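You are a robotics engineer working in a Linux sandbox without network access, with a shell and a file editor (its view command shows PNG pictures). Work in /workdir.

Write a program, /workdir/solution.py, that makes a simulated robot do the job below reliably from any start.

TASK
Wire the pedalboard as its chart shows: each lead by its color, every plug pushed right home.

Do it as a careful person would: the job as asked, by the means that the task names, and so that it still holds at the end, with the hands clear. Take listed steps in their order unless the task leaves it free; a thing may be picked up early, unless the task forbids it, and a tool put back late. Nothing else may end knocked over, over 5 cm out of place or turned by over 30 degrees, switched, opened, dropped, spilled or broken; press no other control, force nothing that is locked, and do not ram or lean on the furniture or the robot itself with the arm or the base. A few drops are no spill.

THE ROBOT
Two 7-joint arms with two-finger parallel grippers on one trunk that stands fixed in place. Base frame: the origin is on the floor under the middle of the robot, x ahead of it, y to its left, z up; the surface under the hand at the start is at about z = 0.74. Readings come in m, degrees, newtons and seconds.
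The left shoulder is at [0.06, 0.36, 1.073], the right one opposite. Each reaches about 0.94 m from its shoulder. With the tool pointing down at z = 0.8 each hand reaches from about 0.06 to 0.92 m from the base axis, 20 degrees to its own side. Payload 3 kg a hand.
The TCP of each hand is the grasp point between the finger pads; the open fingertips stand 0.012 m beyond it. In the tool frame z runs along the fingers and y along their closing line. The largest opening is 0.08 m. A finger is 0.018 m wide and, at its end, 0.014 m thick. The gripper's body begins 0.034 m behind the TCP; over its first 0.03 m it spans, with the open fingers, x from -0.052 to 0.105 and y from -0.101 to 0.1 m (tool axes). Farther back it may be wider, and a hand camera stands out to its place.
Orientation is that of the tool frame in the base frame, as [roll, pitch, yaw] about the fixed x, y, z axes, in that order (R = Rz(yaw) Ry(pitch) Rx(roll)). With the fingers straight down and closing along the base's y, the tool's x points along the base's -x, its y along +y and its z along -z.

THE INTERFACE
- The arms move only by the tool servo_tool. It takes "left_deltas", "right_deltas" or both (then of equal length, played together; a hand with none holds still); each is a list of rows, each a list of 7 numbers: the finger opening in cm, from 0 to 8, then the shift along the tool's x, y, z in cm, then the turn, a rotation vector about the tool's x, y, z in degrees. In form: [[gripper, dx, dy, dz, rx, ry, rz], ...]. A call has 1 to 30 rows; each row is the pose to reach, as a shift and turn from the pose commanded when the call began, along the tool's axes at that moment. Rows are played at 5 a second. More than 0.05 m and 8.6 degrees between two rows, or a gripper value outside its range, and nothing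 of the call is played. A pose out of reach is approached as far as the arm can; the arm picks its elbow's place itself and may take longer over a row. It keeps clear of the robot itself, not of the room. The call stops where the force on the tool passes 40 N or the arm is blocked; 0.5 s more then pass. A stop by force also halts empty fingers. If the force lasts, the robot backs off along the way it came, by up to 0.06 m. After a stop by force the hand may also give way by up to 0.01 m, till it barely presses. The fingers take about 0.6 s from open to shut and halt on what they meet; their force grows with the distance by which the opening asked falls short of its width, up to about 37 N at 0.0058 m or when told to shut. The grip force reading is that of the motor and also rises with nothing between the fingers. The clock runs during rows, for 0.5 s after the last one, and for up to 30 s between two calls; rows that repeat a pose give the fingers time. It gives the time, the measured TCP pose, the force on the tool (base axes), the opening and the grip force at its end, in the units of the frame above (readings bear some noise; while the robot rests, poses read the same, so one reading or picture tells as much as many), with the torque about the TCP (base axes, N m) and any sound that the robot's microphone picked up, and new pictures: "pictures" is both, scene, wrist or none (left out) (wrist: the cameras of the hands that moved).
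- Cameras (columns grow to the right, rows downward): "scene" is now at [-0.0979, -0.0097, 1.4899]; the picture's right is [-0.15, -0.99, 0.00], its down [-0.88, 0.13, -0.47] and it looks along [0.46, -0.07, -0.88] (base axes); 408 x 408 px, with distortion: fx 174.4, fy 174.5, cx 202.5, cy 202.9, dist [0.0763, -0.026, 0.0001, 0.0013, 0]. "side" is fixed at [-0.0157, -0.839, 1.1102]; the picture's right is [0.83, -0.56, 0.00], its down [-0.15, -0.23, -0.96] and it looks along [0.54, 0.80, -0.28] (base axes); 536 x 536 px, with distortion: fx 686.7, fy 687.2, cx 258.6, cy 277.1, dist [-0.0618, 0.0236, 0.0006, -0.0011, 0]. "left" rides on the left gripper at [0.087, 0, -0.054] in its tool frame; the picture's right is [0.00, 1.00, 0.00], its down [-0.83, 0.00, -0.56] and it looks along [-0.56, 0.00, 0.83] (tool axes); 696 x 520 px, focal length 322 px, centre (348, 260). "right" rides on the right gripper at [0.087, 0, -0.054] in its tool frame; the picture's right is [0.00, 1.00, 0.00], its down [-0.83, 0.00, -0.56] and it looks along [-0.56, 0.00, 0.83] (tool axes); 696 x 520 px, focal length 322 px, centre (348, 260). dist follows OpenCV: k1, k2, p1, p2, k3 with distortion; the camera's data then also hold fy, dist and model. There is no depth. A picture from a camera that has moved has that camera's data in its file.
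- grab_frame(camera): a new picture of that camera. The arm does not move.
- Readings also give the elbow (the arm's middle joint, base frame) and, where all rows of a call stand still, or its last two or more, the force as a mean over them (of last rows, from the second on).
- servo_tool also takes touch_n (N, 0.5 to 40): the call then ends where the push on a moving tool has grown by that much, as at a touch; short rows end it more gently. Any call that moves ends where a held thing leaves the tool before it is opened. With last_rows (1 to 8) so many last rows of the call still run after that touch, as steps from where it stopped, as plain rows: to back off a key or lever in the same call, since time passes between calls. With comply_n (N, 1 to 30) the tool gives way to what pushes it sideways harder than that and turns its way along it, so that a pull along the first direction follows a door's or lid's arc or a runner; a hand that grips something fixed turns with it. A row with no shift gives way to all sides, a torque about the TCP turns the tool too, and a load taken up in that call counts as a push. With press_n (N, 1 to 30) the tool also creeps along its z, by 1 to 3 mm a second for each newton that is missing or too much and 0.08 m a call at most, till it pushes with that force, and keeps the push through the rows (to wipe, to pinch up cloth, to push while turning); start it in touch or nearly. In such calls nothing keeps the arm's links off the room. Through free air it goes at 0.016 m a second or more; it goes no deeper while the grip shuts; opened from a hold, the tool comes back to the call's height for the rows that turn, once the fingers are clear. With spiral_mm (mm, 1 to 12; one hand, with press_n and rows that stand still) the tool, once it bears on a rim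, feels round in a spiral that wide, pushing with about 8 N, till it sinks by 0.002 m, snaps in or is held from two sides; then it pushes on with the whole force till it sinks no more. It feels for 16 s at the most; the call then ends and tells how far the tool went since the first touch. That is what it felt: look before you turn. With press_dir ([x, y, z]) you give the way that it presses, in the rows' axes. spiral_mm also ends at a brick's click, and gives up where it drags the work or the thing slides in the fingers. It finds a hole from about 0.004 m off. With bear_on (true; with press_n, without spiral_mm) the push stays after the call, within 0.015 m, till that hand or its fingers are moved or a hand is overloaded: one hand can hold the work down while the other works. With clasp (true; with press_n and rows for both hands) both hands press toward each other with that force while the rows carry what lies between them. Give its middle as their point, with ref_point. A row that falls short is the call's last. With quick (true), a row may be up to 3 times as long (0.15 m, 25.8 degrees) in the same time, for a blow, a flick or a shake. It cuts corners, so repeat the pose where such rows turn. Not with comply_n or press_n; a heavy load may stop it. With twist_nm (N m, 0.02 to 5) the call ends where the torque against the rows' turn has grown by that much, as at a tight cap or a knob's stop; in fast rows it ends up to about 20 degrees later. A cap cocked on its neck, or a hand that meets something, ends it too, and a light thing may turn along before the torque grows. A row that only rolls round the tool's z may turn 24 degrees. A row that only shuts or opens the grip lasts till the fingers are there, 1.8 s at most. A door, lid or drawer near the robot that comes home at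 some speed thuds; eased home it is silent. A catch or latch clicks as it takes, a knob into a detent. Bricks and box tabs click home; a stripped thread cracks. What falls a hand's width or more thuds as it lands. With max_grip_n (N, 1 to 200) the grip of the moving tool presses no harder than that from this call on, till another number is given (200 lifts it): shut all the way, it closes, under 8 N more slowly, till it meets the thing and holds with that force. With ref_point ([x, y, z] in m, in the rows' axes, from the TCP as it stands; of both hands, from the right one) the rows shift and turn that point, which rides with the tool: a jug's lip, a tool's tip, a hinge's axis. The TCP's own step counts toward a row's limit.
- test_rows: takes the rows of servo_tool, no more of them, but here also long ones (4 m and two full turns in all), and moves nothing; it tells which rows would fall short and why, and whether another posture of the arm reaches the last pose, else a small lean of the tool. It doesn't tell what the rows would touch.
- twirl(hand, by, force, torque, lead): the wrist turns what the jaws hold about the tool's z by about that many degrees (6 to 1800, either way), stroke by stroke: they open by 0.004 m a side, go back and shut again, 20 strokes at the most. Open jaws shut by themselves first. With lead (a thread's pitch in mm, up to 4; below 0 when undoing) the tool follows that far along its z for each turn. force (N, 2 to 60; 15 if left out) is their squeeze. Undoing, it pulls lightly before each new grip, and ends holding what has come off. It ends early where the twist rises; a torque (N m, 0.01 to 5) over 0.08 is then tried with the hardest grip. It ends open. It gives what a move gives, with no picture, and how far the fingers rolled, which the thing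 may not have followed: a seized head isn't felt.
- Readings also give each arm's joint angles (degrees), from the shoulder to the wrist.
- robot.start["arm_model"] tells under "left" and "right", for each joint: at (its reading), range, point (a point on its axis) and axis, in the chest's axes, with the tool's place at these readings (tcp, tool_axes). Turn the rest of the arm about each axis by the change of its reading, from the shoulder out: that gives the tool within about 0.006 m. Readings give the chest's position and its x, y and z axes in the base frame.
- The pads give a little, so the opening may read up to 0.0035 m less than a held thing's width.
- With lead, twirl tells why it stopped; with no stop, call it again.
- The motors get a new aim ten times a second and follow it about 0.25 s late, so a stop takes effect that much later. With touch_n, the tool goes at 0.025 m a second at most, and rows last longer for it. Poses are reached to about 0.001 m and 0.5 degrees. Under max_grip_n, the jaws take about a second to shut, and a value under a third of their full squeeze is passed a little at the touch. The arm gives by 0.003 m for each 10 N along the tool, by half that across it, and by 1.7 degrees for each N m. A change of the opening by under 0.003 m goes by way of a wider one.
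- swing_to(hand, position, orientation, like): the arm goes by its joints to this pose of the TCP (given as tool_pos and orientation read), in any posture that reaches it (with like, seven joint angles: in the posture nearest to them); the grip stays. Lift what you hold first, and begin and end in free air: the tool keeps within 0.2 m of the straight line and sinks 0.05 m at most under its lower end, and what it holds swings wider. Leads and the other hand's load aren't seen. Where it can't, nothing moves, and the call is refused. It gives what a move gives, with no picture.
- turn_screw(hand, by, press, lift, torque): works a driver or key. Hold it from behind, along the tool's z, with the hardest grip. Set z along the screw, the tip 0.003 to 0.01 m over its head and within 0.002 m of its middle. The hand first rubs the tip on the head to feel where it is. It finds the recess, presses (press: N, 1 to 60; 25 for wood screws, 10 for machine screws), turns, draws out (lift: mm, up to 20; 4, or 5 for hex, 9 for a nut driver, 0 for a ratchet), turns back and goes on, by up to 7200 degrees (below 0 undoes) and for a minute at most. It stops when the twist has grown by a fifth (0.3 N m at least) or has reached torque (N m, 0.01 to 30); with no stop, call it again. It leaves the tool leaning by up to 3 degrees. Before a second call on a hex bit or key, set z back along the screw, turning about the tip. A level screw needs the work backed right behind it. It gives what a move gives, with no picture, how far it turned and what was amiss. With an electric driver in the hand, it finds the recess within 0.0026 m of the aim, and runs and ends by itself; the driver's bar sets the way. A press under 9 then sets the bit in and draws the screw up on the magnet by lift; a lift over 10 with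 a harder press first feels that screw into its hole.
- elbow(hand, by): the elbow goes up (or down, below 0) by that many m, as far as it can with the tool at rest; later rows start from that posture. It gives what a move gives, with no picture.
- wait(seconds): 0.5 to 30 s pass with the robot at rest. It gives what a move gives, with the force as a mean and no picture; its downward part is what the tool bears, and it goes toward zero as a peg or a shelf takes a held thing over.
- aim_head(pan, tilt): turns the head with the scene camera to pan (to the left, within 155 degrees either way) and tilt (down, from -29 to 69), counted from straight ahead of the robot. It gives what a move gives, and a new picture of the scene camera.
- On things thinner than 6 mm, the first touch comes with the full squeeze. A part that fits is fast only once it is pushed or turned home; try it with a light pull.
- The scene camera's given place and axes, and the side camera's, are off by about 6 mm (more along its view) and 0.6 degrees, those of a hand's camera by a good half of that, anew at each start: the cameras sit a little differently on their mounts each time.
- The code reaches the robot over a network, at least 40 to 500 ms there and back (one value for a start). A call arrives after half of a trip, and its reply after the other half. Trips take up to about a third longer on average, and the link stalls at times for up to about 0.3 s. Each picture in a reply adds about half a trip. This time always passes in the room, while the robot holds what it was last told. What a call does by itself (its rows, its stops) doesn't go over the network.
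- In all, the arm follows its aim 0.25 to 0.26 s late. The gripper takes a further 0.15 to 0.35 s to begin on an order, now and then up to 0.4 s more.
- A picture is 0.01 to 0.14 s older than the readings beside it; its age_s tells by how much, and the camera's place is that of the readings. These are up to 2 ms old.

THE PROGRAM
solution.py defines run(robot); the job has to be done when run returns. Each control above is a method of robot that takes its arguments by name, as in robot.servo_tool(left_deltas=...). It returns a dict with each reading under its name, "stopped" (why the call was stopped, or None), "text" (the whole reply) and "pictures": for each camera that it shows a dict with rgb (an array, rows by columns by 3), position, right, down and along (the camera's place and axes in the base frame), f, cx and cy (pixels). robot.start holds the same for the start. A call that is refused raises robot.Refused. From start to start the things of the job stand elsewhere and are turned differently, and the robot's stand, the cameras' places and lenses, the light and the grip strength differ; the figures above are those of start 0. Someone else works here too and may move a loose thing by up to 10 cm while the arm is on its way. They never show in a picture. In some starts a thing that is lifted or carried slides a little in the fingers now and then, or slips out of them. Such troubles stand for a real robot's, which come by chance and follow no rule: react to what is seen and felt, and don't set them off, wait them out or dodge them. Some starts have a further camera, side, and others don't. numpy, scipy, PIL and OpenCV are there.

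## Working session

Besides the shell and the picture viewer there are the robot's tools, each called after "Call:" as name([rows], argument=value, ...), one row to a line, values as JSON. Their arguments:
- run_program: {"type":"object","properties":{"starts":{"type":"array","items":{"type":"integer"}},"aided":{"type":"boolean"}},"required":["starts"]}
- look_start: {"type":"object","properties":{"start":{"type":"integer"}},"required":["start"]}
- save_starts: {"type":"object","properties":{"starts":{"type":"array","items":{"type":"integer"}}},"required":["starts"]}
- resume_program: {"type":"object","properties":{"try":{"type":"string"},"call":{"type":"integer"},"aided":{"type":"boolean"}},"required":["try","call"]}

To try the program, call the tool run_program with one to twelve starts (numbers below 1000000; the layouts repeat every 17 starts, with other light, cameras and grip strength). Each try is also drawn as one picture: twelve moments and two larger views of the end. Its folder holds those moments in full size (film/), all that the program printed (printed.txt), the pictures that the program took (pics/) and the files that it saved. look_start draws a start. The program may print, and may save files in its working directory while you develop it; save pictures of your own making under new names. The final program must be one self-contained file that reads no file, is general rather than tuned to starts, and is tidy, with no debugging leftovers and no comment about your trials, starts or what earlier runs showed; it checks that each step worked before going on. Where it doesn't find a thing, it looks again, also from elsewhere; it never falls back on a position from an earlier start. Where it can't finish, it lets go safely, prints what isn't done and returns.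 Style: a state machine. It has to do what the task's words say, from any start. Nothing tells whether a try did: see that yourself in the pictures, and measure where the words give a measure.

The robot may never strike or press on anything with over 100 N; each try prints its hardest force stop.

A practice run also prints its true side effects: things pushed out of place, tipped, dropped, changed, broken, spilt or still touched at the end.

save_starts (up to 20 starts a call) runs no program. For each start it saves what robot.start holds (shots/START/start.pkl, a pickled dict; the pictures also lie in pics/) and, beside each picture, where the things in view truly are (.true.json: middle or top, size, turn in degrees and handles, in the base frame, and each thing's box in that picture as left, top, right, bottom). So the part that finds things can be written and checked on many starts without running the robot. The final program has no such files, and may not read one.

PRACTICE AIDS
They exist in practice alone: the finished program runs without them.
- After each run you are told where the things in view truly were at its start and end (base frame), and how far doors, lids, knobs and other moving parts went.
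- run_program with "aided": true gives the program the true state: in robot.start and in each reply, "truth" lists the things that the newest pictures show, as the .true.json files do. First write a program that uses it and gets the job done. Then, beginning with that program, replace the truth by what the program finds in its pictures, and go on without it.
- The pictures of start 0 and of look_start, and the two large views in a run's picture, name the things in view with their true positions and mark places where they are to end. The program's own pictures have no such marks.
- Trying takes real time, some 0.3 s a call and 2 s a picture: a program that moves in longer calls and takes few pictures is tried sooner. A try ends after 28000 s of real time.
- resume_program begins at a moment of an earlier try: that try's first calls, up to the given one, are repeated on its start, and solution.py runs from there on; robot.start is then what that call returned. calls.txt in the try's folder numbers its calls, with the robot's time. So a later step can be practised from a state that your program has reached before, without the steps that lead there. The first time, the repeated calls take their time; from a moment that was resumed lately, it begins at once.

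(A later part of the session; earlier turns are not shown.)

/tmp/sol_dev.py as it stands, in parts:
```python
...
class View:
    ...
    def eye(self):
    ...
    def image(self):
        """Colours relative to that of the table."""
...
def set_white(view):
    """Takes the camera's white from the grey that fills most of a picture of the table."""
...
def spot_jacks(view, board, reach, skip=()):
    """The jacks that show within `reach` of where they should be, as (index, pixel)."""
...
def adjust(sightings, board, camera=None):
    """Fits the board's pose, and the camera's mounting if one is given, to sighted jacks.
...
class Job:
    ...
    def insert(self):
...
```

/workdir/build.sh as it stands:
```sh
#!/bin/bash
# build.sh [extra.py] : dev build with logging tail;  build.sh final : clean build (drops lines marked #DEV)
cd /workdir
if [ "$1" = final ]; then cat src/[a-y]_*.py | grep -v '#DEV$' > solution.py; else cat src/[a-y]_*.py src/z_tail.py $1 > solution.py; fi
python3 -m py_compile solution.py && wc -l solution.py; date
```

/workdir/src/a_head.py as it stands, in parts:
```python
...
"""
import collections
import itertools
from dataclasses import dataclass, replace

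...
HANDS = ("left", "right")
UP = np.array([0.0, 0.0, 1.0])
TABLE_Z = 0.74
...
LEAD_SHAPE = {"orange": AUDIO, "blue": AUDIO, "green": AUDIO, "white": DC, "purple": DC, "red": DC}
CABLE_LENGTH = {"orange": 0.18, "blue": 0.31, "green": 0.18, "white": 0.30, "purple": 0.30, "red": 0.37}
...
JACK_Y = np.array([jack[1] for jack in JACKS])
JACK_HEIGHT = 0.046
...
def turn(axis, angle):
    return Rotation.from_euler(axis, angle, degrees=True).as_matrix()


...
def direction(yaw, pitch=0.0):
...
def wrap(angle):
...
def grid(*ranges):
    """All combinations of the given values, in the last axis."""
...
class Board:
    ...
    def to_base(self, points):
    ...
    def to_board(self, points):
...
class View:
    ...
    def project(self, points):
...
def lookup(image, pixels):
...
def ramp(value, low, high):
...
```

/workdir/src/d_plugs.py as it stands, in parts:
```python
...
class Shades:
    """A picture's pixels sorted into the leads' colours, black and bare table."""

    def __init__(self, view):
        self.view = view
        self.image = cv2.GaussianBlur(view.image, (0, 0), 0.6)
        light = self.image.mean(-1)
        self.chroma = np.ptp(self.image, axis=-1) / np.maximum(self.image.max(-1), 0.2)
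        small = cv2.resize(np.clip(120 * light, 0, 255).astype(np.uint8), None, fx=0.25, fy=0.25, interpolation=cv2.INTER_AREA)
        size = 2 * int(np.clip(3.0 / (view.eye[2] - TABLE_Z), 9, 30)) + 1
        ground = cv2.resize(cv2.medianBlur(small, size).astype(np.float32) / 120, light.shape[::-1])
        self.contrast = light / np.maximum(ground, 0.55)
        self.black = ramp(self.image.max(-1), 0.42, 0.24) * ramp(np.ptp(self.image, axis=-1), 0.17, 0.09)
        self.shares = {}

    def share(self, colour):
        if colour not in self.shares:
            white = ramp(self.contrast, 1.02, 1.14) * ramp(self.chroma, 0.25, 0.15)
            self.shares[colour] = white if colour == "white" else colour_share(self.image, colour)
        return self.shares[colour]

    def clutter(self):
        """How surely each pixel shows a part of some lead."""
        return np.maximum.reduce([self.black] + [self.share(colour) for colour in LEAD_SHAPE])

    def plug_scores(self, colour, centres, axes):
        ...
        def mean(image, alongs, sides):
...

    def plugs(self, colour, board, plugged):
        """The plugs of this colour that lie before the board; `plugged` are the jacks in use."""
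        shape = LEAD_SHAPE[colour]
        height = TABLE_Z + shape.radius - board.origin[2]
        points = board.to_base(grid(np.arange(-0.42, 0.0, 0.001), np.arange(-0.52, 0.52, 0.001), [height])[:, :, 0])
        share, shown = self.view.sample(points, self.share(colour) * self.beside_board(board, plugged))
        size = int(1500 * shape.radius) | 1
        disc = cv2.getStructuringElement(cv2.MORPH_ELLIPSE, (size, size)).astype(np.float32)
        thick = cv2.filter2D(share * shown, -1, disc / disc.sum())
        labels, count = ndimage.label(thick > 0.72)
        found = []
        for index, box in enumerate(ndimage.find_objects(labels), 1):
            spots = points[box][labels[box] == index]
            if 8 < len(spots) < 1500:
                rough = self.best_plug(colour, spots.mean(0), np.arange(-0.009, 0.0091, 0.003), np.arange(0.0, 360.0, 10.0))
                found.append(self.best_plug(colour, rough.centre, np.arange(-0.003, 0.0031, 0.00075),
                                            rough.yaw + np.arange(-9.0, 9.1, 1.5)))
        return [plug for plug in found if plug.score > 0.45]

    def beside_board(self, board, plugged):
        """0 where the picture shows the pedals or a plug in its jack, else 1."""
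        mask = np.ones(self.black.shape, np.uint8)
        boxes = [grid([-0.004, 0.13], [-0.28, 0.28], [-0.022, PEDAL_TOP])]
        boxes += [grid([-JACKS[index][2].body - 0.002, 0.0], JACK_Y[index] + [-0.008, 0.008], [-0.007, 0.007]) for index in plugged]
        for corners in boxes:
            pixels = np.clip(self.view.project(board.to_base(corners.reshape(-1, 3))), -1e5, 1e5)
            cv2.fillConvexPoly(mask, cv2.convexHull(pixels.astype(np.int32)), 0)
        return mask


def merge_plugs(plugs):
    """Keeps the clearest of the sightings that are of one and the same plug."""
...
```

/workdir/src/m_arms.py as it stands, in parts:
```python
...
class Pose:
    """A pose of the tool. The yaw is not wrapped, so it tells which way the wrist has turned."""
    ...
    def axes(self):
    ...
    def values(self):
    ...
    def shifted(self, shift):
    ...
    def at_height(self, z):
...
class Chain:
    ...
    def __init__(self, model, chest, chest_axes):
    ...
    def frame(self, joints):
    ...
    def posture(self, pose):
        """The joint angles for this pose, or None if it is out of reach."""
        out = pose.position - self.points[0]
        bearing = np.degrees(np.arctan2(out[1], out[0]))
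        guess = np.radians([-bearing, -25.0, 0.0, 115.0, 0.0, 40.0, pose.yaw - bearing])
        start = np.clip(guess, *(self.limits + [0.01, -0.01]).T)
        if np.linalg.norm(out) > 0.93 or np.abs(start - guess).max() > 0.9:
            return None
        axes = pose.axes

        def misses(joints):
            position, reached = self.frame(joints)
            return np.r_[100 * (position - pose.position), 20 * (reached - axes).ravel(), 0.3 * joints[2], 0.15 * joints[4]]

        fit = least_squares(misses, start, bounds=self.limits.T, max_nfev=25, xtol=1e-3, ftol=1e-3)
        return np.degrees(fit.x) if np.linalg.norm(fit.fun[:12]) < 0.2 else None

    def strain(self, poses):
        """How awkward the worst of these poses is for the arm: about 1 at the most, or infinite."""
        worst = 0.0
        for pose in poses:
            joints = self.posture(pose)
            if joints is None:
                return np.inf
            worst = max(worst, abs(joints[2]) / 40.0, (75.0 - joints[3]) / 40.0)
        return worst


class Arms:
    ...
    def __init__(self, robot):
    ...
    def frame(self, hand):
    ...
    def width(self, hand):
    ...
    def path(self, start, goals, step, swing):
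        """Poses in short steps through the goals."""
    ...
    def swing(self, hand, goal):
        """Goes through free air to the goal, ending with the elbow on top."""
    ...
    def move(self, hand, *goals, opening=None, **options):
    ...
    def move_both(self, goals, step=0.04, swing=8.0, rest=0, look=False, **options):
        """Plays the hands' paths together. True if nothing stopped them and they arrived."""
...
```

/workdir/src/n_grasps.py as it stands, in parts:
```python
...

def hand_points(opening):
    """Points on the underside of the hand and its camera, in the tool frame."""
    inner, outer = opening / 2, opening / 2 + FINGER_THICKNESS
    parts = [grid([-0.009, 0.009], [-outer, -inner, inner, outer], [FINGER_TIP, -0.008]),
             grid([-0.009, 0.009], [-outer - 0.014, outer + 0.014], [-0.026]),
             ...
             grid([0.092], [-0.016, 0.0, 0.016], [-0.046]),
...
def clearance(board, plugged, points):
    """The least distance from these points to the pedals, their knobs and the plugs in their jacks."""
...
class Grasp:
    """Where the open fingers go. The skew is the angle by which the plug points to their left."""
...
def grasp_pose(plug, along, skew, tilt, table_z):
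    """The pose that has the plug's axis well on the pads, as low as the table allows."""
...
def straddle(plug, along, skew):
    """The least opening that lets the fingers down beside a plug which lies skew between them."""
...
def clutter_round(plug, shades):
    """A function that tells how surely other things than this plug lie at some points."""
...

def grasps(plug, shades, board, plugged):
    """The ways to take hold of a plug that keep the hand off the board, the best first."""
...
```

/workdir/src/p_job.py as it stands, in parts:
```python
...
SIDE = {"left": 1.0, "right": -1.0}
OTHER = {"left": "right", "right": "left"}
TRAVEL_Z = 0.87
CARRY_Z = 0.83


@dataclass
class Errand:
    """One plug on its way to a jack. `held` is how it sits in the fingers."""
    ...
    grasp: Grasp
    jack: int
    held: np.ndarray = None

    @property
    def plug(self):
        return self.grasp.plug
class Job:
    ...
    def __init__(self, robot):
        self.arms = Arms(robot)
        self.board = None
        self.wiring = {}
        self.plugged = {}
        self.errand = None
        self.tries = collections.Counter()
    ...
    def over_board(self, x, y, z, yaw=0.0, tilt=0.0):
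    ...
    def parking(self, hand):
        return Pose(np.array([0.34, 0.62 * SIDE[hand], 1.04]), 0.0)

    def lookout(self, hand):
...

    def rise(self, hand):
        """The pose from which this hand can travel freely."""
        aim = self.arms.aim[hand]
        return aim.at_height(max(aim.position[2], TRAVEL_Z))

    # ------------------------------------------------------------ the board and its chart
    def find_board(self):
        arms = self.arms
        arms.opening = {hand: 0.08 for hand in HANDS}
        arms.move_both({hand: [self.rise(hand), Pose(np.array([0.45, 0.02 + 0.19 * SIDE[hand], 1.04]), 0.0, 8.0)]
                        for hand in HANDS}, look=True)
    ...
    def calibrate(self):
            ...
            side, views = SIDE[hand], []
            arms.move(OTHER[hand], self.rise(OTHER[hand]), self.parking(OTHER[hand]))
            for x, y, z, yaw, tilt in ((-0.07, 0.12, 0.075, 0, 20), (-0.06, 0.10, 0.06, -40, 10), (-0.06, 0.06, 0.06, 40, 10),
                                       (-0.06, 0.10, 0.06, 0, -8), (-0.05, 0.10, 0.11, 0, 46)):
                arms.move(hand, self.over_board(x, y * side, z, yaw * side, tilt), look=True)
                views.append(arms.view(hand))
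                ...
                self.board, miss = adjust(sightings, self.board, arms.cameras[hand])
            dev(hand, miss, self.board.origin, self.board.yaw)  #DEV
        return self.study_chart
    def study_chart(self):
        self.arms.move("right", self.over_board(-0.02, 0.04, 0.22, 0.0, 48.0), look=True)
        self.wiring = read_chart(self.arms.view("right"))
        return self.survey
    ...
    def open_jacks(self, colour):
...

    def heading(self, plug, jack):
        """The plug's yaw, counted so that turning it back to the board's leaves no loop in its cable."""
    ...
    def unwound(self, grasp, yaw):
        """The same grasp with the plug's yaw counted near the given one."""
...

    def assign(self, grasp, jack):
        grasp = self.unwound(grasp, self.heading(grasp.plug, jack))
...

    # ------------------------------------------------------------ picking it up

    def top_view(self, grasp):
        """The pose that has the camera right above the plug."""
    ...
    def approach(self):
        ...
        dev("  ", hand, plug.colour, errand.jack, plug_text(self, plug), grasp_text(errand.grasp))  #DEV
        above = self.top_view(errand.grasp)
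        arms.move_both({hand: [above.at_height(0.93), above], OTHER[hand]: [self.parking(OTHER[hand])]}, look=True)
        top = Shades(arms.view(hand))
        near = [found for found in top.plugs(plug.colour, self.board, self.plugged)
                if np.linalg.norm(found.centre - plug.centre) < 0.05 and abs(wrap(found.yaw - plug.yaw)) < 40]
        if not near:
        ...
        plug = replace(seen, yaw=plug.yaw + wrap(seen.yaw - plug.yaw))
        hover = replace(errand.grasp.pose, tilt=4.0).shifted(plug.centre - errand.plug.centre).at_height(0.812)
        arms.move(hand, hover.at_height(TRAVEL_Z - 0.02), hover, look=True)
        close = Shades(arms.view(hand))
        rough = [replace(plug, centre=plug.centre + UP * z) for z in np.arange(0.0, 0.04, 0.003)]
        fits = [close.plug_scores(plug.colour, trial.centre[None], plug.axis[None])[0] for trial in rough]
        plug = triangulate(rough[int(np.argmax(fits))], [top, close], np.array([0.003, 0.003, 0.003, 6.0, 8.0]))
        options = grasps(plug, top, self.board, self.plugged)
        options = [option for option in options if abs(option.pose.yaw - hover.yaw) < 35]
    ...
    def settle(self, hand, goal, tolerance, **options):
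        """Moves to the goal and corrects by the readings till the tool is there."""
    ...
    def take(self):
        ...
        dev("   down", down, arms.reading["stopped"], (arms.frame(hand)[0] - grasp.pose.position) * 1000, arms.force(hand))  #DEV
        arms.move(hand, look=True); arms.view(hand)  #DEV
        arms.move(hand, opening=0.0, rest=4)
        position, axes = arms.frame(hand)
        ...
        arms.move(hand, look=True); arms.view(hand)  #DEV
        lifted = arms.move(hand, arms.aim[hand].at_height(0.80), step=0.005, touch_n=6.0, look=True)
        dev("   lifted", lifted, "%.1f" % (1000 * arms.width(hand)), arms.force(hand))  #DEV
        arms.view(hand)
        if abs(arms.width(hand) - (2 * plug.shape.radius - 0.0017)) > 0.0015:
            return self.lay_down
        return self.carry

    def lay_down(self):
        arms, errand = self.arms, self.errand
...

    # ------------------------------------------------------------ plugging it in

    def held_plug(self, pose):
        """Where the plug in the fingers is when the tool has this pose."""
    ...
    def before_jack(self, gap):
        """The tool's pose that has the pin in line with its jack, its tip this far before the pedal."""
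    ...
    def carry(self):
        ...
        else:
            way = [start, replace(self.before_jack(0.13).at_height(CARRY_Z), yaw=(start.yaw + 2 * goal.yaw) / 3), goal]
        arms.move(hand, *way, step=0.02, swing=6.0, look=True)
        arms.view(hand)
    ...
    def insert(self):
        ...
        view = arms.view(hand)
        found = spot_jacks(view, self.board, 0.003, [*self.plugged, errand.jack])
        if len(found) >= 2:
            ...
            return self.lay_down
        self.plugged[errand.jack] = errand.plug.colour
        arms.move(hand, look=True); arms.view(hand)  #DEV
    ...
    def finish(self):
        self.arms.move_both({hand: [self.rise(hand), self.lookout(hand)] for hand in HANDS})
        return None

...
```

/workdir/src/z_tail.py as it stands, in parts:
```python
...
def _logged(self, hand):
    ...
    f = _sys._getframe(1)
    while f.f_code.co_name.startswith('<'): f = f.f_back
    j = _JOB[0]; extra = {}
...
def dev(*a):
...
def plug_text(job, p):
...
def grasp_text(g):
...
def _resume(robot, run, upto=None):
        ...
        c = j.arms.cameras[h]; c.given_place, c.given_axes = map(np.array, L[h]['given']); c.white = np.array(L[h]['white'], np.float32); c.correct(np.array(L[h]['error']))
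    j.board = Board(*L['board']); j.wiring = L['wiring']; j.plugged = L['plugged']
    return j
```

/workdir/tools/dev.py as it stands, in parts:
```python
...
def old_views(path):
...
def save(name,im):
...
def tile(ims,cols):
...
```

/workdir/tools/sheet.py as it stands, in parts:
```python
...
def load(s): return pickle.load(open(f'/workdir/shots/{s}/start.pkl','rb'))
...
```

```bash
cd /workdir && python3 - <<'E'
import re
s=open('src/a_head.py').read()
s=s.replace('''    return Rotation.from_euler(axis, angle, degrees=True).as_matrix()
''','''    cos, sin = np.cos(np.radians(angle)), np.sin(np.radians(angle))
    return np.array({"x": [[1, 0, 0], [0, cos, -sin], [0, sin, cos]],
                     "y": [[cos, 0, sin], [0, 1, 0], [-sin, 0, cos]],
                     "z": [[cos, -sin, 0], [sin, cos, 0], [0, 0, 1]]}[axis])
''')
s=s.replace("import collections\nimport itertools","import collections\nimport functools\nimport itertools")
open('src/a_head.py','w').write(s)

s=open('src/m_arms.py').read()
s=s.replace('''        guess = np.radians([-bearing, -25.0, 0.0, 115.0, 0.0, 40.0, pose.yaw - bearing])
''','''        sense = np.sign(self.axes[0, 2])
        guess = np.radians([sense * bearing, 25.0, 0.0, 115.0, 0.0, 30.0, sense * (bearing - pose.yaw)])
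''')
s=s.replace('''max(worst, abs(joints[2]) / 40.0, (75.0 - joints[3]) / 40.0)''','''max(worst, abs(joints[2]) / 45.0, (75.0 - joints[3]) / 45.0, (12.0 - joints[5]) / 50.0)''')
open('src/m_arms.py','w').write(s)

s=open('src/d_plugs.py').read()
s=s.replace('''    def __init__(self, view):
        self.view = view
''','''    def __init__(self, view, board, plugged):
        self.view, self.board, self.plugged = view, board, plugged
''')
s=s.replace('''    def clutter(self):
        """How surely each pixel shows a part of some lead."""
        return np.maximum.reduce([self.black] + [self.share(colour) for colour in LEAD_SHAPE])
''','''    def clutter(self, but=None):
        """How surely each pixel shows a part of some lead."""
        return np.maximum.reduce([self.black] + [self.share(colour) for colour in LEAD_SHAPE if colour != but])
''')
a=s.index('    def plugs(self'); b=s.index('        size = int(1500')
s=s[:a]+'''    @functools.cached_property
    def chequer(self):
        """Points a millimetre apart on the table before the board, and their pixels."""
        points = self.board.to_base(grid(np.arange(-0.42, 0.0, 0.001), np.arange(-0.52, 0.52, 0.001), [0.006 - JACK_HEIGHT])[:, :, 0])
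        return points, self.view.project(points).astype(np.float32)

    def plugs(self, colour):
        """The plugs of this colour that lie before the board."""
        shape = LEAD_SHAPE[colour]
        points, pixels = self.chequer
        share = lookup(self.share(colour) * self.beside_board, pixels)
'''+s[b:]
s=s.replace("cv2.filter2D(share * shown, -1","cv2.filter2D(share, -1")
a=s.index('    def beside_board'); b=s.index('        boxes = [grid([-0.004')
s=s[:a]+'''    @functools.cached_property
    def beside_board(self):
        """0 where the picture shows the fingers, the pedals or a plug in its jack, else 1."""
        board, plugged, mask = self.board, self.plugged, self.view.free.copy()
'''+s[b:]
s=s.replace("        labels, count = ndimage.label","        labels, _ = ndimage.label")
open('src/d_plugs.py','w').write(s)

s=open('src/n_grasps.py').read()
a=s.index('def grasps(')
s=s[:a]+'''def in_the_way(clutter, point, yaw, opening):
    """How much of other leads would lie between the fingers, and how much beneath them."""
    sides = np.r_[np.linspace(0.0, 0.5, 8) * opening, opening / 2 + np.linspace(0.001, 0.015, 8)]
    spots = grid(np.linspace(-0.01, 0.01, 11), np.r_[sides, -sides], [0.0])[:, :, 0]
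    return clutter(point + spots @ turn("z", yaw).T).reshape(11, 2, 2, 8).mean((0, 3)).sum(0)


def grasps(plug, shades):
    """The ways to take hold of a plug that keep the hand off the board, the best first."""
    board, plugged = shades.board, shades.plugged
    clutter = clutter_round(plug, shades)
    table_z = board.origin[2] - JACK_HEIGHT + 0.0007
    half = plug.shape.body / 2
    options = []
    for skew, along in itertools.product((0, -12, 12, -24, 24, -34, 34, -43, 43, -51, 51, -58, 58, -64, 64),
                                         (-0.002, 0.002, -0.006, -half - 0.005, -half - 0.016)):
        plain = abs(skew) / 25 + (50 * abs(along + 0.002) if along > -half else 2.5)
        if options and plain > min(grasp.cost for grasp in options) + 1.5:
            continue
        least = straddle(plug, along, skew)
        for spare in (0.007, 0.004):
            opening = least + 2 * spare
            if opening > 0.08:
                continue
            between, beneath = in_the_way(clutter, plug.along(along), plug.yaw - skew, opening)
            for lean in (4.0, 14.0, 24.0):
                pose = grasp_pose(plug, along, skew, np.clip(lean + plug.pitch * np.cos(np.radians(skew)), -15, 24), table_z)
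                room = clearance(board, plugged, pose.position + hand_points(round(opening, 3)) @ pose.axes.T)
                if room >= 0.003:
                    cost = (plain + 0.03 * lean + 40 * (0.007 - spare) + 100 * max(0.0, 0.009 - room)
                            + 12 * between + 8 * beneath)
                    options.append(Grasp(plug, pose, opening, skew, float(cost)))
                if room > 0.009:
                    break
    return sorted(options, key=lambda grasp: grasp.cost)
'''
s=s.replace("def hand_points(opening):","@functools.lru_cache\ndef hand_points(opening):")
open('src/n_grasps.py','w').write(s)

s=open('src/p_job.py').read()
s=s.replace('''    jack: int
    held: np.ndarray = None
''','''    jack: int
    direct: bool
    tail: Plug = None
    held: np.ndarray = None
''')
s=s.replace('''        self.board = None
        self.wiring''','''        self.board = None
        self.boards = {}
        self.pictures = []
        self.wiring''')
s=s.replace("np.array([0.34, 0.62 * SIDE[hand], 1.04])","np.array([0.40, 0.70 * SIDE[hand], 1.04])")
s=s.replace('''    def rise(self, hand):
        """The pose from which this hand can travel freely."""
        aim = self.arms.aim[hand]
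        return aim.at_height(max(aim.position[2], TRAVEL_Z))
''','''    def travel(self, hand, goal):
        """Rises straight up, if need be, and goes through free air to the goal."""
        aim = self.arms.aim[hand]
        if np.abs(aim.values - goal.values).max() < 0.004:
            return True
        if aim.position[2] < TRAVEL_Z - 0.005:
            self.arms.move(hand, aim.at_height(TRAVEL_Z))
        return self.arms.swing(hand, goal)

    def shades(self, hand):
        return Shades(self.arms.view(hand), self.boards[hand], self.plugged)
''')
s=s.replace('''{hand: [self.rise(hand), Pose(np.array([0.45''','''{hand: [Pose(np.array([0.45''')
s=s.replace('''            arms.move(OTHER[hand], self.rise(OTHER[hand]), self.parking(OTHER[hand]))
            for x, y, z, yaw, tilt in ((-0.07, 0.12, 0.075, 0, 20), (-0.06, 0.10, 0.06, -40, 10), (-0.06, 0.06, 0.06, 40, 10),
                                       (-0.06, 0.10, 0.06, 0, -8), (-0.05, 0.10, 0.11, 0, 46)):
''','''            self.travel(OTHER[hand], self.parking(OTHER[hand]))
            for x, y, z, yaw, tilt in ((-0.07, 0.12, 0.14, 0, 24), (-0.06, 0.10, 0.06, -40, 6), (-0.06, 0.06, 0.06, 40, 6),
                                       (-0.04, 0.10, 0.06, 0, -14), (-0.06, 0.10, 0.045, 0, 4)):
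''')
s=s.replace('''            dev(hand, miss,''','''            self.boards[hand] = self.board
            dev(hand, miss,''').replace("self.board.origin, self.board.yaw)  #DEV","self.board.origin * 1000, self.board.yaw, arms.cameras[hand].error[:3] * 1000)  #DEV")
s=s.replace('''        self.arms.move("right", self.over_board(-0.02, 0.04, 0.22, 0.0, 48.0), look=True)
''','''        self.travel("right", self.over_board(-0.02, 0.0, 0.33, 0.0, 28.0))
''')
a=s.index('        arms.opening = {hand: 0.08 for hand in HANDS}\n        arms.move_both({hand: [self.rise(hand), self.lookout'); b=s.index('    def heading(')
s=s[:a]+'''        for hand in sorted(HANDS, key=lambda hand: arms.aim[hand].position[1] * SIDE[hand]):
            self.travel(hand, self.lookout(hand))
        arms.opening = {hand: 0.08 for hand in HANDS}
        arms.move_both({hand: [arms.aim[hand]] for hand in HANDS}, look=True)
        self.pictures = [self.shades(hand) for hand in HANDS]
        choices = []
        for colour in self.wiring:
            jacks = self.open_jacks(colour)
            if not jacks:
                continue
            plugs = merge_plugs([plug for shades in self.pictures for plug in shades.plugs(colour)])
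            plugs = sorted(plugs[:len(jacks)], key=lambda plug: -self.board.to_board(plug.centre)[1])
            distance = min([-self.board.to_board(plug.centre)[0] for plug in plugs], default=0.0)
            for plug, jack in zip(plugs, jacks):
                options = grasps(plug, self.picture_of(plug.centre))
                tail = next((other for other in plugs if other is not plug), None)
                if options:
                    rank = options[0].cost + 150 * min(distance, 0.12) + 20 * distance - 25 * (len(jacks) == 1)
                    choices.append((rank, options, jack, tail))
                dev("  ", colour, jack, plug_text(self, plug), "none" if not options else grasp_text(options[0]))  #DEV
        for _, options, jack, tail in sorted(choices, key=lambda choice: choice[0]):
            self.errand = self.assign(options[0], jack, tail)
            if self.errand:
                return self.approach
        return self.finish

    def picture_of(self, point):
        return min(self.pictures, key=lambda shades: np.linalg.norm(shades.view.eye - point))

'''+s[b:]
a=s.index('    def assign('); b=s.index('    # ------------------------------------------------------------ picking')
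s=s[:a]+'''    def assign(self, grasp, jack, tail):
        """The errand for the hand that does it with the least strain; it may stop short of the jack."""
        grasp = self.unwound(grasp, self.heading(grasp.plug, jack))
        chains = self.arms.chains
        pick = {hand: chains[hand].strain([self.top_view(grasp), grasp.pose]) for hand in HANDS}
        whole = {hand: max(pick[hand], chains[hand].strain([self.at_jack(jack)])) for hand in HANDS}
        dev("   strain", grasp.plug.colour, jack, "%.0f" % grasp.pose.yaw, np.round([*pick.values(), *whole.values()], 2))  #DEV
        for strains in (whole, pick):
            hand = min(HANDS, key=lambda hand: strains[hand] - 0.5 * SIDE[hand] * grasp.pose.position[1])
            if strains[hand] < 1.0:
                return Errand(hand, grasp, jack, strains is whole, tail)
        return None

    def at_jack(self, jack):
        return self.over_board(-0.012, JACK_Y[jack], 0.007, 0.0, 4.0)

'''+s[b:]
s=s.replace('''        above = self.top_view(errand.grasp)
        arms.move_both({hand: [above.at_height(0.93), above], OTHER[hand]: [self.parking(OTHER[hand])]}, look=True)
        top = Shades(arms.view(hand))
        near = [found for found in top.plugs(plug.colour, self.board, self.plugged)
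''','''        self.board = self.boards[hand]
        self.travel(OTHER[hand], self.parking(OTHER[hand]))
        self.travel(hand, self.top_view(errand.grasp))
        arms.move(hand, look=True)
        top = self.shades(hand)
        near = [found for found in top.plugs(plug.colour)
''')
s=s.replace('''        hover = replace(errand.grasp.pose, tilt=4.0).shifted(plug.centre - errand.plug.centre).at_height(0.812)
        arms.move(hand, hover.at_height(TRAVEL_Z - 0.02), hover, look=True)
        close = Shades(arms.view(hand))
''','''        hover = errand.grasp.pose.shifted(plug.centre - errand.plug.centre).at_height(HOVER_Z)
        self.travel(hand, hover.at_height(TRAVEL_Z))
        arms.move(hand, hover, look=True)
        close = self.shades(hand)
''')
s=s.replace("grasps(plug, top, self.board, self.plugged)","grasps(plug, top)")
s=s.replace("CARRY_Z = 0.83\n","CARRY_Z = 0.83\nHOVER_Z = 0.82\n").replace("at_height(0.812)","at_height(HOVER_Z)")
s=s.replace('''        arms.move(hand, look=True); arms.view(hand)  #DEV
        arms.move(hand, opening=0.0, rest=4)''','''        arms.move(hand, opening=0.0, rest=4)''')
s=s.replace('''        arms.move(hand, look=True); arms.view(hand)  #DEV
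        lifted = arms.move(hand, arms.aim[hand].at_height(0.80), step=0.005, touch_n=6.0, look=True)''','''        lifted = arms.move(hand, arms.aim[hand].at_height(0.80), step=0.005, touch_n=6.0, look=True)''')
s=s.replace('''        if abs(arms.width(hand) - (2 * plug.shape.radius - 0.0017)) > 0.0015:
''','''        if arms.width(hand) < 0.001:
            return self.survey
        if (abs(arms.width(hand) - (2 * plug.shape.radius - 0.0015)) > 0.0015 or not errand.direct or abs(grasp.skew) > 35
                or errand.held[1] > 0.0105):
''')
a=s.index('    def lay_down('); b=s.index('    # ------------------------------------------------------------ plugging it in')
s=s[:a]+'''    def resting_place(self):
        """A clear spot of the table, well off the board, from which the held plug can go to its jack."""
        errand, board = self.errand, self.board
        plug, chains = errand.plug, self.arms.chains
        first = [index for index in self.wiring[plug.colour] if index in self.plugged]
        here = self.arms.aim[errand.hand]
        maps = [(shades.view, shades.clutter(but=plug.colour) + ramp(shades.chroma, 0.25, 0.35) * (1 - shades.share(plug.colour)))
                for shades in self.pictures]
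        side = np.sign(wrap(plug.yaw - board.yaw)) if not first else np.sign(plug.yaw - board.yaw)
        options = []
        for x, y, yaw in grid(np.arange(-0.23, -0.099, 0.01), np.arange(-0.28, 0.281, 0.02), side * np.array([10.0, 35.0, 60.0])).reshape(-1, 3):
            pose = self.over_board(x, y, 0.014 - JACK_HEIGHT, yaw, 4.0)
            if first and np.hypot(x + 0.04 - 0.03 * np.cos(np.radians(yaw)), y - JACK_Y[first[0]]) > 0.62 * CABLE_LENGTH[plug.colour]:
                continue
            view, clutter = min(maps, key=lambda entry: np.linalg.norm(entry[0].eye - pose.position))
            taken = in_the_way(lambda points: lookup(clutter, view.project(points * [1, 1, 0] + UP * TABLE_Z)), pose.position, pose.yaw, 0.03)
            away = np.linalg.norm(pose.position[:2] - here.position[:2])
            options.append((20 * taken.sum() + 6 * away + 8 * max(0.0, x + 0.14), pose))
        for _, pose in sorted(options, key=lambda option: option[0])[:60]:
            if (clearance(board, self.plugged, pose.position + hand_points(0.04) @ pose.axes.T) > 0.02
                    and chains[errand.hand].strain([pose]) < 1.0
                    and min(chains[hand].strain([pose, self.at_jack(errand.jack)]) for hand in HANDS) < 0.8):
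                return pose
        return errand.grasp.pose

    def lay_down(self):
        arms, errand = self.arms, self.errand
        hand = errand.hand
        place = self.resting_place()
        dev("   place", self.board.to_board(place.position) * 1000, place.yaw - self.board.yaw)  #DEV
        arms.move(hand, arms.aim[hand].at_height(CARRY_Z), *self.draw_tail(), place.at_height(CARRY_Z), step=0.02, swing=6.0, look=True)
        arms.view(hand)
        arms.move(hand, place.at_height(0.775), step=0.015)
        arms.move(hand, place.at_height(0.7555), step=0.004, touch_n=3.0)
        arms.move(hand, opening=min(arms.width(hand) + 0.015, 0.08), rest=3)
        arms.move(hand, arms.aim[hand].at_height(TRAVEL_Z), step=0.02, look=True)
        arms.view(hand)
        return self.survey

    def draw_tail(self):
        """A detour that drags the lead's other plug off the board, if it lies too near to be taken."""
        errand, board = self.errand, self.board
        tail, errand.tail = errand.tail, None
        if tail is None:
            return []
        spot = board.to_board(tail.centre)
        lack = spot[0] + 0.025 + 0.095 * abs(np.sin(np.radians(tail.yaw - board.yaw)))
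        if lack < 0:
            return []
        side = np.sign(board.to_board(errand.plug.centre)[1] - spot[1])
        span = CABLE_LENGTH[tail.colour] + 2 * tail.shape.cone + tail.shape.body
        height = 0.55 * span
        x, y, _ = spot + (0.72 * span + 0.03 + lack) * direction(side * 145.0)
        dev("   draw", x, y, height)  #DEV
        return [self.over_board(max(x, -0.3), y, height - JACK_HEIGHT, side * 45.0, 0.0)]

'''+s[b:]
s=s.replace('''            way = [start, replace(self.before_jack(0.13).at_height(CARRY_Z), yaw=(start.yaw + 2 * goal.yaw) / 3), goal]
''','''            way = [start, *(self.draw_tail() or [replace(self.before_jack(0.10).at_height(CARRY_Z), yaw=(start.yaw + 2 * goal.yaw) / 3)]), goal]
''')
a=s.index('        found = spot_jacks(view, self.board, 0.003, [*self'); b=s.index('        self.plugged[errand.jack] =')
s=s[:a]+'''        found = spot_jacks(view, self.board, 0.003, self.plugged)
        if len(found) >= 2:
            board, miss = adjust([(view, found)], self.board)
            dev("   jacks", [i for i, _ in found], "%.2f" % miss, (board.jack(errand.jack) - self.board.jack(errand.jack)) * 1000)  #DEV
        self.settle(hand, self.before_jack(0.005), 0.0003, step=0.01)
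        normal = self.board.axes[:, 0]

        def push(depth, force):
            tip = self.board.to_board(self.held_plug(arms.pose(hand)).tip)
            arms.move(hand, arms.aim[hand].shifted((depth - tip[0]) * normal), step=0.002, rest=2, touch_n=force)
            tip = self.board.to_board(self.held_plug(arms.pose(hand)).tip) - [0.0, JACK_Y[errand.jack], 0.0]
            dev("   push", force, tip * 1000, arms.force(hand) @ self.board.axes, arms.heard, bool(arms.reading["stopped"]))  #DEV
            return tip, arms.force(hand) @ self.board.axes

        for attempt in range(5):
            tip, force = push(0.006, 8.0)
            if tip[0] > 0.0035:
                tip, force = push(shape.pin + 0.008, 24.0)
            if "snap" in arms.heard:
                break
            arms.move(hand, look=True); arms.view(hand)  #DEV
            shift = self.board.axes @ (np.clip(0.00025 * force, -0.001, 0.001) * [0, 1, 1])
            arms.move(hand, arms.aim[hand].shifted(shift - (0.002 if tip[0] < 0.003 else 0.0) * normal), rest=1)
        else:
            arms.move(hand, self.before_jack(0.03), step=0.005)
            return self.lay_down
'''+s[b:]
s=s.replace('''        self.arms.move_both({hand: [self.rise(hand), self.lookout(hand)] for hand in HANDS})
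''','''        for hand in sorted(HANDS, key=lambda hand: self.arms.aim[hand].position[1] * SIDE[hand]):
            self.travel(hand, self.lookout(hand))
        self.arms.move_both({hand: [self.arms.aim[hand]] for hand in HANDS}, look=True); [self.arms.view(h) for h in HANDS]  #DEV
''')
open('src/p_job.py','w').write(s)
s=open('src/z_tail.py').read()
s=s.replace("while f.f_code.co_name.startswith('<'): f = f.f_back","while f.f_code.co_name.startswith('<') or f.f_code.co_name == 'shades': f = f.f_back")
s=s.replace("j.board = Board(*L['board']);","j.board = Board(*L['board']); j.boards = {h: j.board for h in HANDS};")
open('src/z_tail.py','w').write(s)
E
python3 /tmp/t8.py; sed -i 's/Shades(v) for/Shades(v,b,{}) for/; s/sh.plugs(c,b,\[\])/sh.plugs(c)/; s/grasps(p,sh,b,\[\])/grasps(p,sh)/' /tmp/t6.py; python3 /tmp/t6.py | head -4
echo "LIMIT=7" > /tmp/exp.py; ./build.sh /tmp/exp.py
```

```text
[[-164.0, 164.0], [-99.0, 99.0], [-164.0, 164.0], [6.0, 174.0], [-164.0, 164.0], [-33.0, 179.0], [-209.0, 119.0]]
left (0.5, 0.21, 0.755) 87 4 [ 25.  27.  -5. 141.  -6.  14. 112.] 0.008
left (0.5, 0.1, 0.755) 95 4 [ 54.  33. -20. 130.  20.  22. 113.] 0.009
left (0.3, 0.1, 0.755) 95 4 [ 82.  22. -23. 156.  42.  10. 113.] 0.014
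right (0.5, 0.21, 0.755) 87 4 [ 51.  54.   1.  84.   3.  38. -37.] 0.013
left (0.5, -0.2, 0.755) -180 4 [  51.   55.    1.   80.    3.   47. -131.] 0.012
left (0.6, -0.25, 0.79) 0 4 [50. 82. -2. 27. -2. 69. 50.] 0.015
left (0.67, -0.2, 0.79) 0 4 None 0.012
right (0.67, 0.2, 0.79) 0 4 None 0.014
right (0.67, 0.1, 0.79) 0 4 [38. 59. -1. 70. -2. 48. 39.] 0.013
right (0.46, -0.36, 0.755) -30 24 [ 37.  33. -27. 160.   7. -27.  40.] 0.024
left (0.36, 0.74, 1.04) 0 0 [-52.  -9.  -0. 133.   0.  55. -52.] 0.009
right (0.6, -0.05, 1.13) 0 28 [ 32.  -0.   0. 118. -23.  40.  47.] 0.010
right (0.3, -0.36, 0.755) -90 4 None 0.015
0 3.2s  or:(d240 s0 t4 c1.3)(d257 s0 t4 c0.6) bl:(d199 s0 t4 c1.2)(d164 s0 t4 c4.7) gr:(d65 s58 t24 c10.8)(d34 s-58 t24 c17.2) wh:(d224 s0 t4 c7.2)(d204 s0 t4 c0.3) pu:(d49 s64 t24 c14.5)(d66 s-58 t24 c8.3) re:(d168 s0 t4 c2.8)(d104 s0 t4 c1.3)
1 3.2s  or:(d244 s0 t4 c10.8)(d191 s0 t4 c8.8) bl:(d185 s0 t4 c2.3)(d133 s0 t4 c2.6) gr:(d99 s-24 t24 c10.2)(d53 s51 t24 c8.6) wh:(d165 s0 t4 c6.2)(d236 s0 t4 c0.6) pu:(d67 s43 t24 c16.6)(d150 s0 t4 c1.2) re:(d105 s0 t14 c5.9)(d188 s0 t4 c0.4)
2 3.3s  or:(d226 s0 t4 c9.1)(d217 s0 t4 c9.1) bl:(d138 s0 t4 c1.8)(d93 s-43 t4 c3.0) gr:(d80 s-51 t14 c11.9)(d71 s51 t24 c11.0) wh:(d163 s0 t4 c3.4)(d158 s0 t4 c0.2) pu:(d231 s0 t4 c2.7)(d49 s58 t24 c21.7) re:(d100 s43 t4 c9.5)(d57 s-58 t24 c11.8)
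3 3.0s  or:(d194 s0 t4 c4.2)(d167 s0 t4 c3.8) bl:(d120 s0 t4 c2.8)(d118 s0 t4 c5.1) gr:(d76 s-64 t4 c15.1)(d65 s-12 t4 c7.5) wh:(d208 s0 t4 c1.8)(d140 s51 t4 c6.9) pu:(d55 s58 t24 c17.5)(d53 s-58 t24 c11.1) re:(d214 s-64 t4 c5.3)(d83 s24 t24 c11.5)
1281 solution.py
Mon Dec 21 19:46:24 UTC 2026
```

```bash
cd /workdir && python3 - <<'E'
s=open('src/d_plugs.py').read()
a=s.index('        small = cv2.resize'); b=s.index('        self.black =')
s=s[:a]+'''        self.contrast = light / self.table_light(light)
'''+s[b:]
s=s.replace('''    def share(self, colour):''','''    def table_light(self, light):
        """How bright the bare table is, or would be, at each pixel."""
        grey = ((self.chroma < 0.14) & (light > 0.35) & (self.view.free > 0))[::4, ::4].astype(np.float32)
        size = 2 * int(np.clip(2.5 / (self.view.eye[2] - TABLE_Z), 7, 25)) + 1
        filled = (cv2.GaussianBlur(light[::4, ::4] * grey, (0, 0), size / 3) + 1e-3) / (cv2.GaussianBlur(grey, (0, 0), size / 3) + 1e-3)
        level = np.clip(140 * np.where(grey > 0, light[::4, ::4], filled), 1, 255).astype(np.uint8)
        return cv2.resize(cv2.medianBlur(level, size).astype(np.float32) / 140, light.shape[::-1])

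    def share(self, colour):''')
s=s.replace("[self.share(colour) for colour in LEAD_SHAPE if colour != but])","[ramp(self.share(colour), 0.45, 0.9) for colour in LEAD_SHAPE if colour != but])")
open('src/d_plugs.py','w').write(s)
s=open('src/m_arms.py').read()
s=s.replace("max_nfev=25, xtol=1e-3, ftol=1e-3","max_nfev=60, xtol=1e-4, ftol=1e-4")
open('src/m_arms.py','w').write(s)
E
python3 /tmp/t8.py | tail -4; cat > /tmp/t9.py <<'E'
import sys; sys.path.insert(0,'/workdir/tools')
from dev import *
B=pickle.load(open('/tmp/boards.pkl','rb'));ims=[]
for s in (1,2,11):
    cams,V=old_views(f'/workdir/runs/006_start{s}/shots.pkl')
    for v in V[2:]: set_white(v)
    sh=Shades(V[3],Board(*B[s]),{})
    ims+=[sh.image[::-1,::-1][100:],np.dstack([sh.clutter(),sh.share('white'),sh.black])[::-1,::-1][100:]*1.5]
save('a',cv2.resize(tile(ims,2),None,fx=.8,fy=.8))
E
python3 /tmp/t9.py; python3 /tmp/t6.py | head -3
```

```text
right (0.46, -0.36, 0.755) -30 24 [ 37.  33. -26. 160.   7. -27.  40.] 0.025
left (0.36, 0.74, 1.04) 0 0 [-52.  -9.  -0. 133.   0.  55. -52.] 0.008
right (0.6, -0.05, 1.13) 0 28 [ 32.  -0.   0. 118. -23.  40.  47.] 0.008
right (0.3, -0.36, 0.755) -90 4 None 0.013
0 4.2s  or:(d240 s0 t4 c0.9)(d257 s0 t4 c0.1) bl:(d199 s0 t4 c0.1)(d164 s0 t4 c0.5) gr:(d65 s58 t24 c7.2)(d34 s-64 t24 c3.5) wh:(d221 s0 t4 c1.6)(d204 s0 t4 c0.1) pu:(d49 s64 t24 c5.9)(d66 s-64 t14 c3.0) re:(d168 s0 t4 c2.3)(d104 s0 t4 c0.3)
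1 2.9s  or:(d244 s0 t4 c1.7)(d191 s0 t4 c1.2) bl:(d185 s0 t4 c1.5)(d133 s0 t4 c0.1) gr:(d99 s34 t4 c4.1)(d53 s51 t24 c3.1) wh:(d165 s0 t4 c2.4)(d236 s0 t4 c0.1) pu:(d67 s64 t4 c9.4)(d150 s0 t4 c0.1) re:(d105 s0 t14 c3.3)(d188 s0 t4 c0.1)
2 2.8s  or:(d226 s-64 t4 c4.2)(d217 s0 t4 c0.4) bl:(d138 s0 t4 c0.1)(d93 s-34 t14 c2.5) gr:(d80 s-51 t14 c10.0)(d71 s51 t24 c5.7) wh:(d163 s0 t4 c0.2)(d158 s0 t4 c0.1) pu:(d231 s0 t4 c0.2)(d49 s58 t24 c10.7) re:(d100 s64 t4 c6.0)(d57 s-58 t24 c3.6)
```

View /workdir/view/a.png

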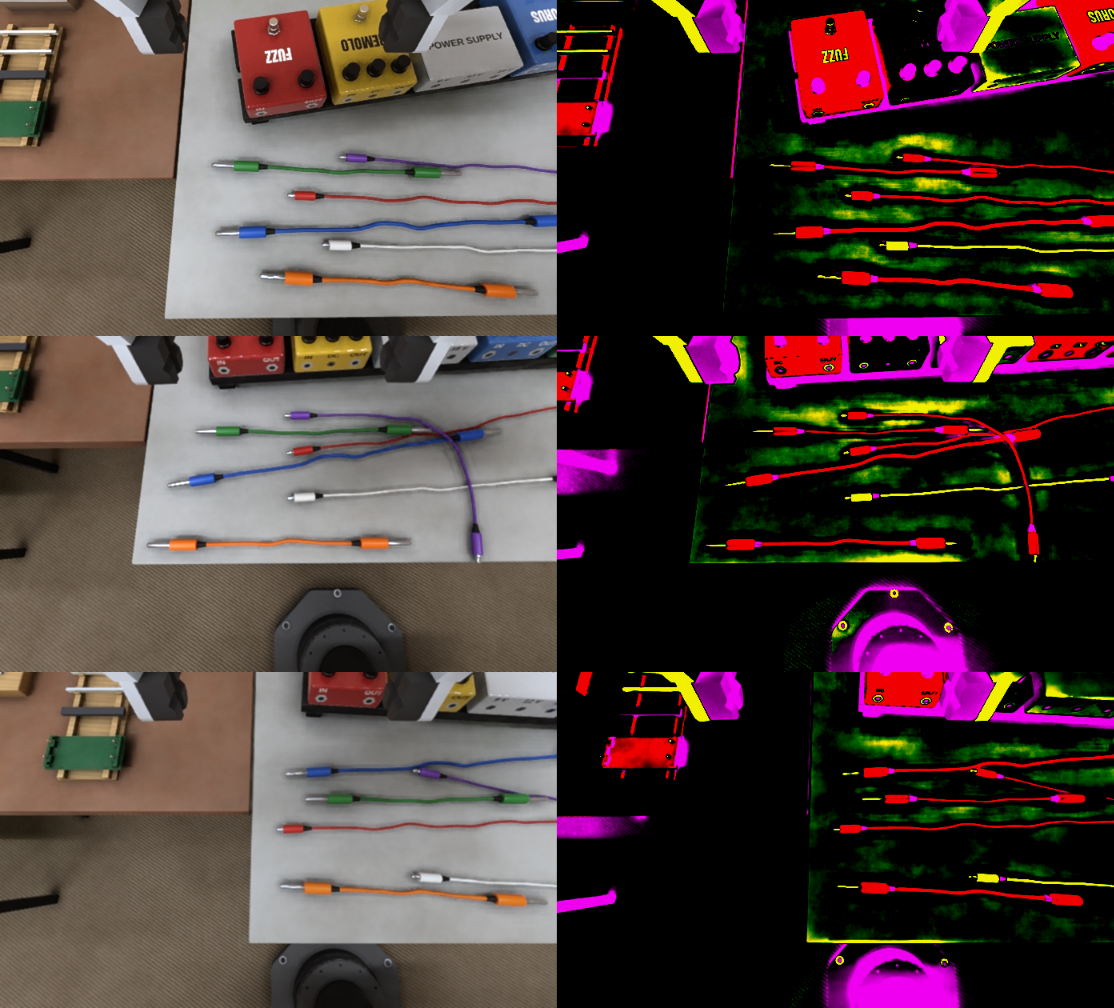

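```bash
cd /workdir && python3 - <<'E'
s=open('src/d_plugs.py').read()
a=s.index('        grey = ((self.chroma'); b=s.index('    def share(self')
s=s[:a]+'''        coarse = light[3::6, 3::6]
        grey = ((self.chroma < 0.14) & (light > 0.35) & (self.view.free > 0))[3::6, 3::6].astype(np.float32)
        size = 2 * int(np.clip(1.6 / (self.view.eye[2] - TABLE_Z), 5, 14)) + 1
        filled = (cv2.GaussianBlur(coarse * grey, (0, 0), size / 3) + 1e-3) / (cv2.GaussianBlur(grey, (0, 0), size / 3) + 1e-3)
        return cv2.resize(ndimage.percentile_filter(np.where(grey > 0, coarse, filled), 72, size), light.shape[::-1])

'''+s[b:]
s=s.replace("ramp(self.contrast, 1.02, 1.14)","ramp(self.contrast, 1.01, 1.11)")
open('src/d_plugs.py','w').write(s)
s=open('src/m_arms.py').read()
a=s.index('        start = np.clip(guess'); b=s.index('    def strain')
s=s[:a]+'''        low, high = self.limits.T
        if np.linalg.norm(out) > 0.93 or np.abs(np.clip(guess, low, high) - guess).max() > 0.9:
            return None
        axes = pose.axes

        def misses(joints):
            position, reached = self.frame(joints)
            return np.r_[100 * (position - pose.position), 20 * (reached - axes).ravel(), 0.3 * joints[2], 0.15 * joints[4]]

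        for roll in (0.0, 0.8, -0.8):
            start = np.clip(guess + [0, 0, 0, 0, roll, 0, -roll], low + 0.01, high - 0.01)
            fit = least_squares(misses, start, bounds=(low, high), max_nfev=40, xtol=1e-4, ftol=1e-4)
            if np.linalg.norm(fit.fun[:12]) < 0.2:
                return np.degrees(fit.x)
        return None

'''+s[b:]
open('src/m_arms.py','w').write(s)
E
python3 /tmp/t8.py | tail -1; python3 /tmp/t6.py | head -3; ./build.sh /tmp/exp.py
```

```text
right (0.3, -0.36, 0.755) -90 4 [ 39.  21. -14. 162. 110.   1.   5.] 0.030
0 2.7s  or:(d240 s0 t4 c0.6)(d257 s0 t4 c0.1) bl:(d199 s0 t4 c0.1)(d164 s0 t4 c0.1) gr:(d65 s58 t24 c3.5)(d34 s-64 t24 c3.5) wh:(d221 s0 t4 c1.6)(d204 s0 t4 c0.1) pu:(d49 s64 t24 c5.7)(d66 s-64 t14 c3.0) re:(d168 s0 t4 c2.3)(d104 s0 t4 c0.3)
1 2.0s  or:(d244 s0 t4 c0.1)(d191 s0 t4 c0.1) bl:(d185 s0 t4 c1.5)(d133 s0 t4 c0.1) gr:(d99 s34 t4 c3.6)(d53 s58 t14 c2.7) wh:(d168 s0 t4 c2.3)(d236 s0 t4 c0.1) pu:(d67 s58 t4 c5.1)(d150 s0 t4 c0.1) re:(d105 s0 t14 c0.9)(d188 s0 t4 c0.1)
2 2.3s  or:(d226 s0 t4 c3.0)(d217 s0 t4 c0.4) bl:(d138 s0 t4 c0.1)(d93 s-34 t14 c2.5) gr:(d80 s-51 t14 c9.9)(d71 s51 t24 c2.9) wh:(d163 s0 t4 c0.1)(d158 s0 t4 c0.1) pu:(d231 s0 t4 c0.1)(d49 s58 t24 c6.9) re:(d100 s64 t4 c5.6)(d57 s-58 t24 c3.1)
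1290 solution.py
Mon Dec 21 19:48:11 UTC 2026
```

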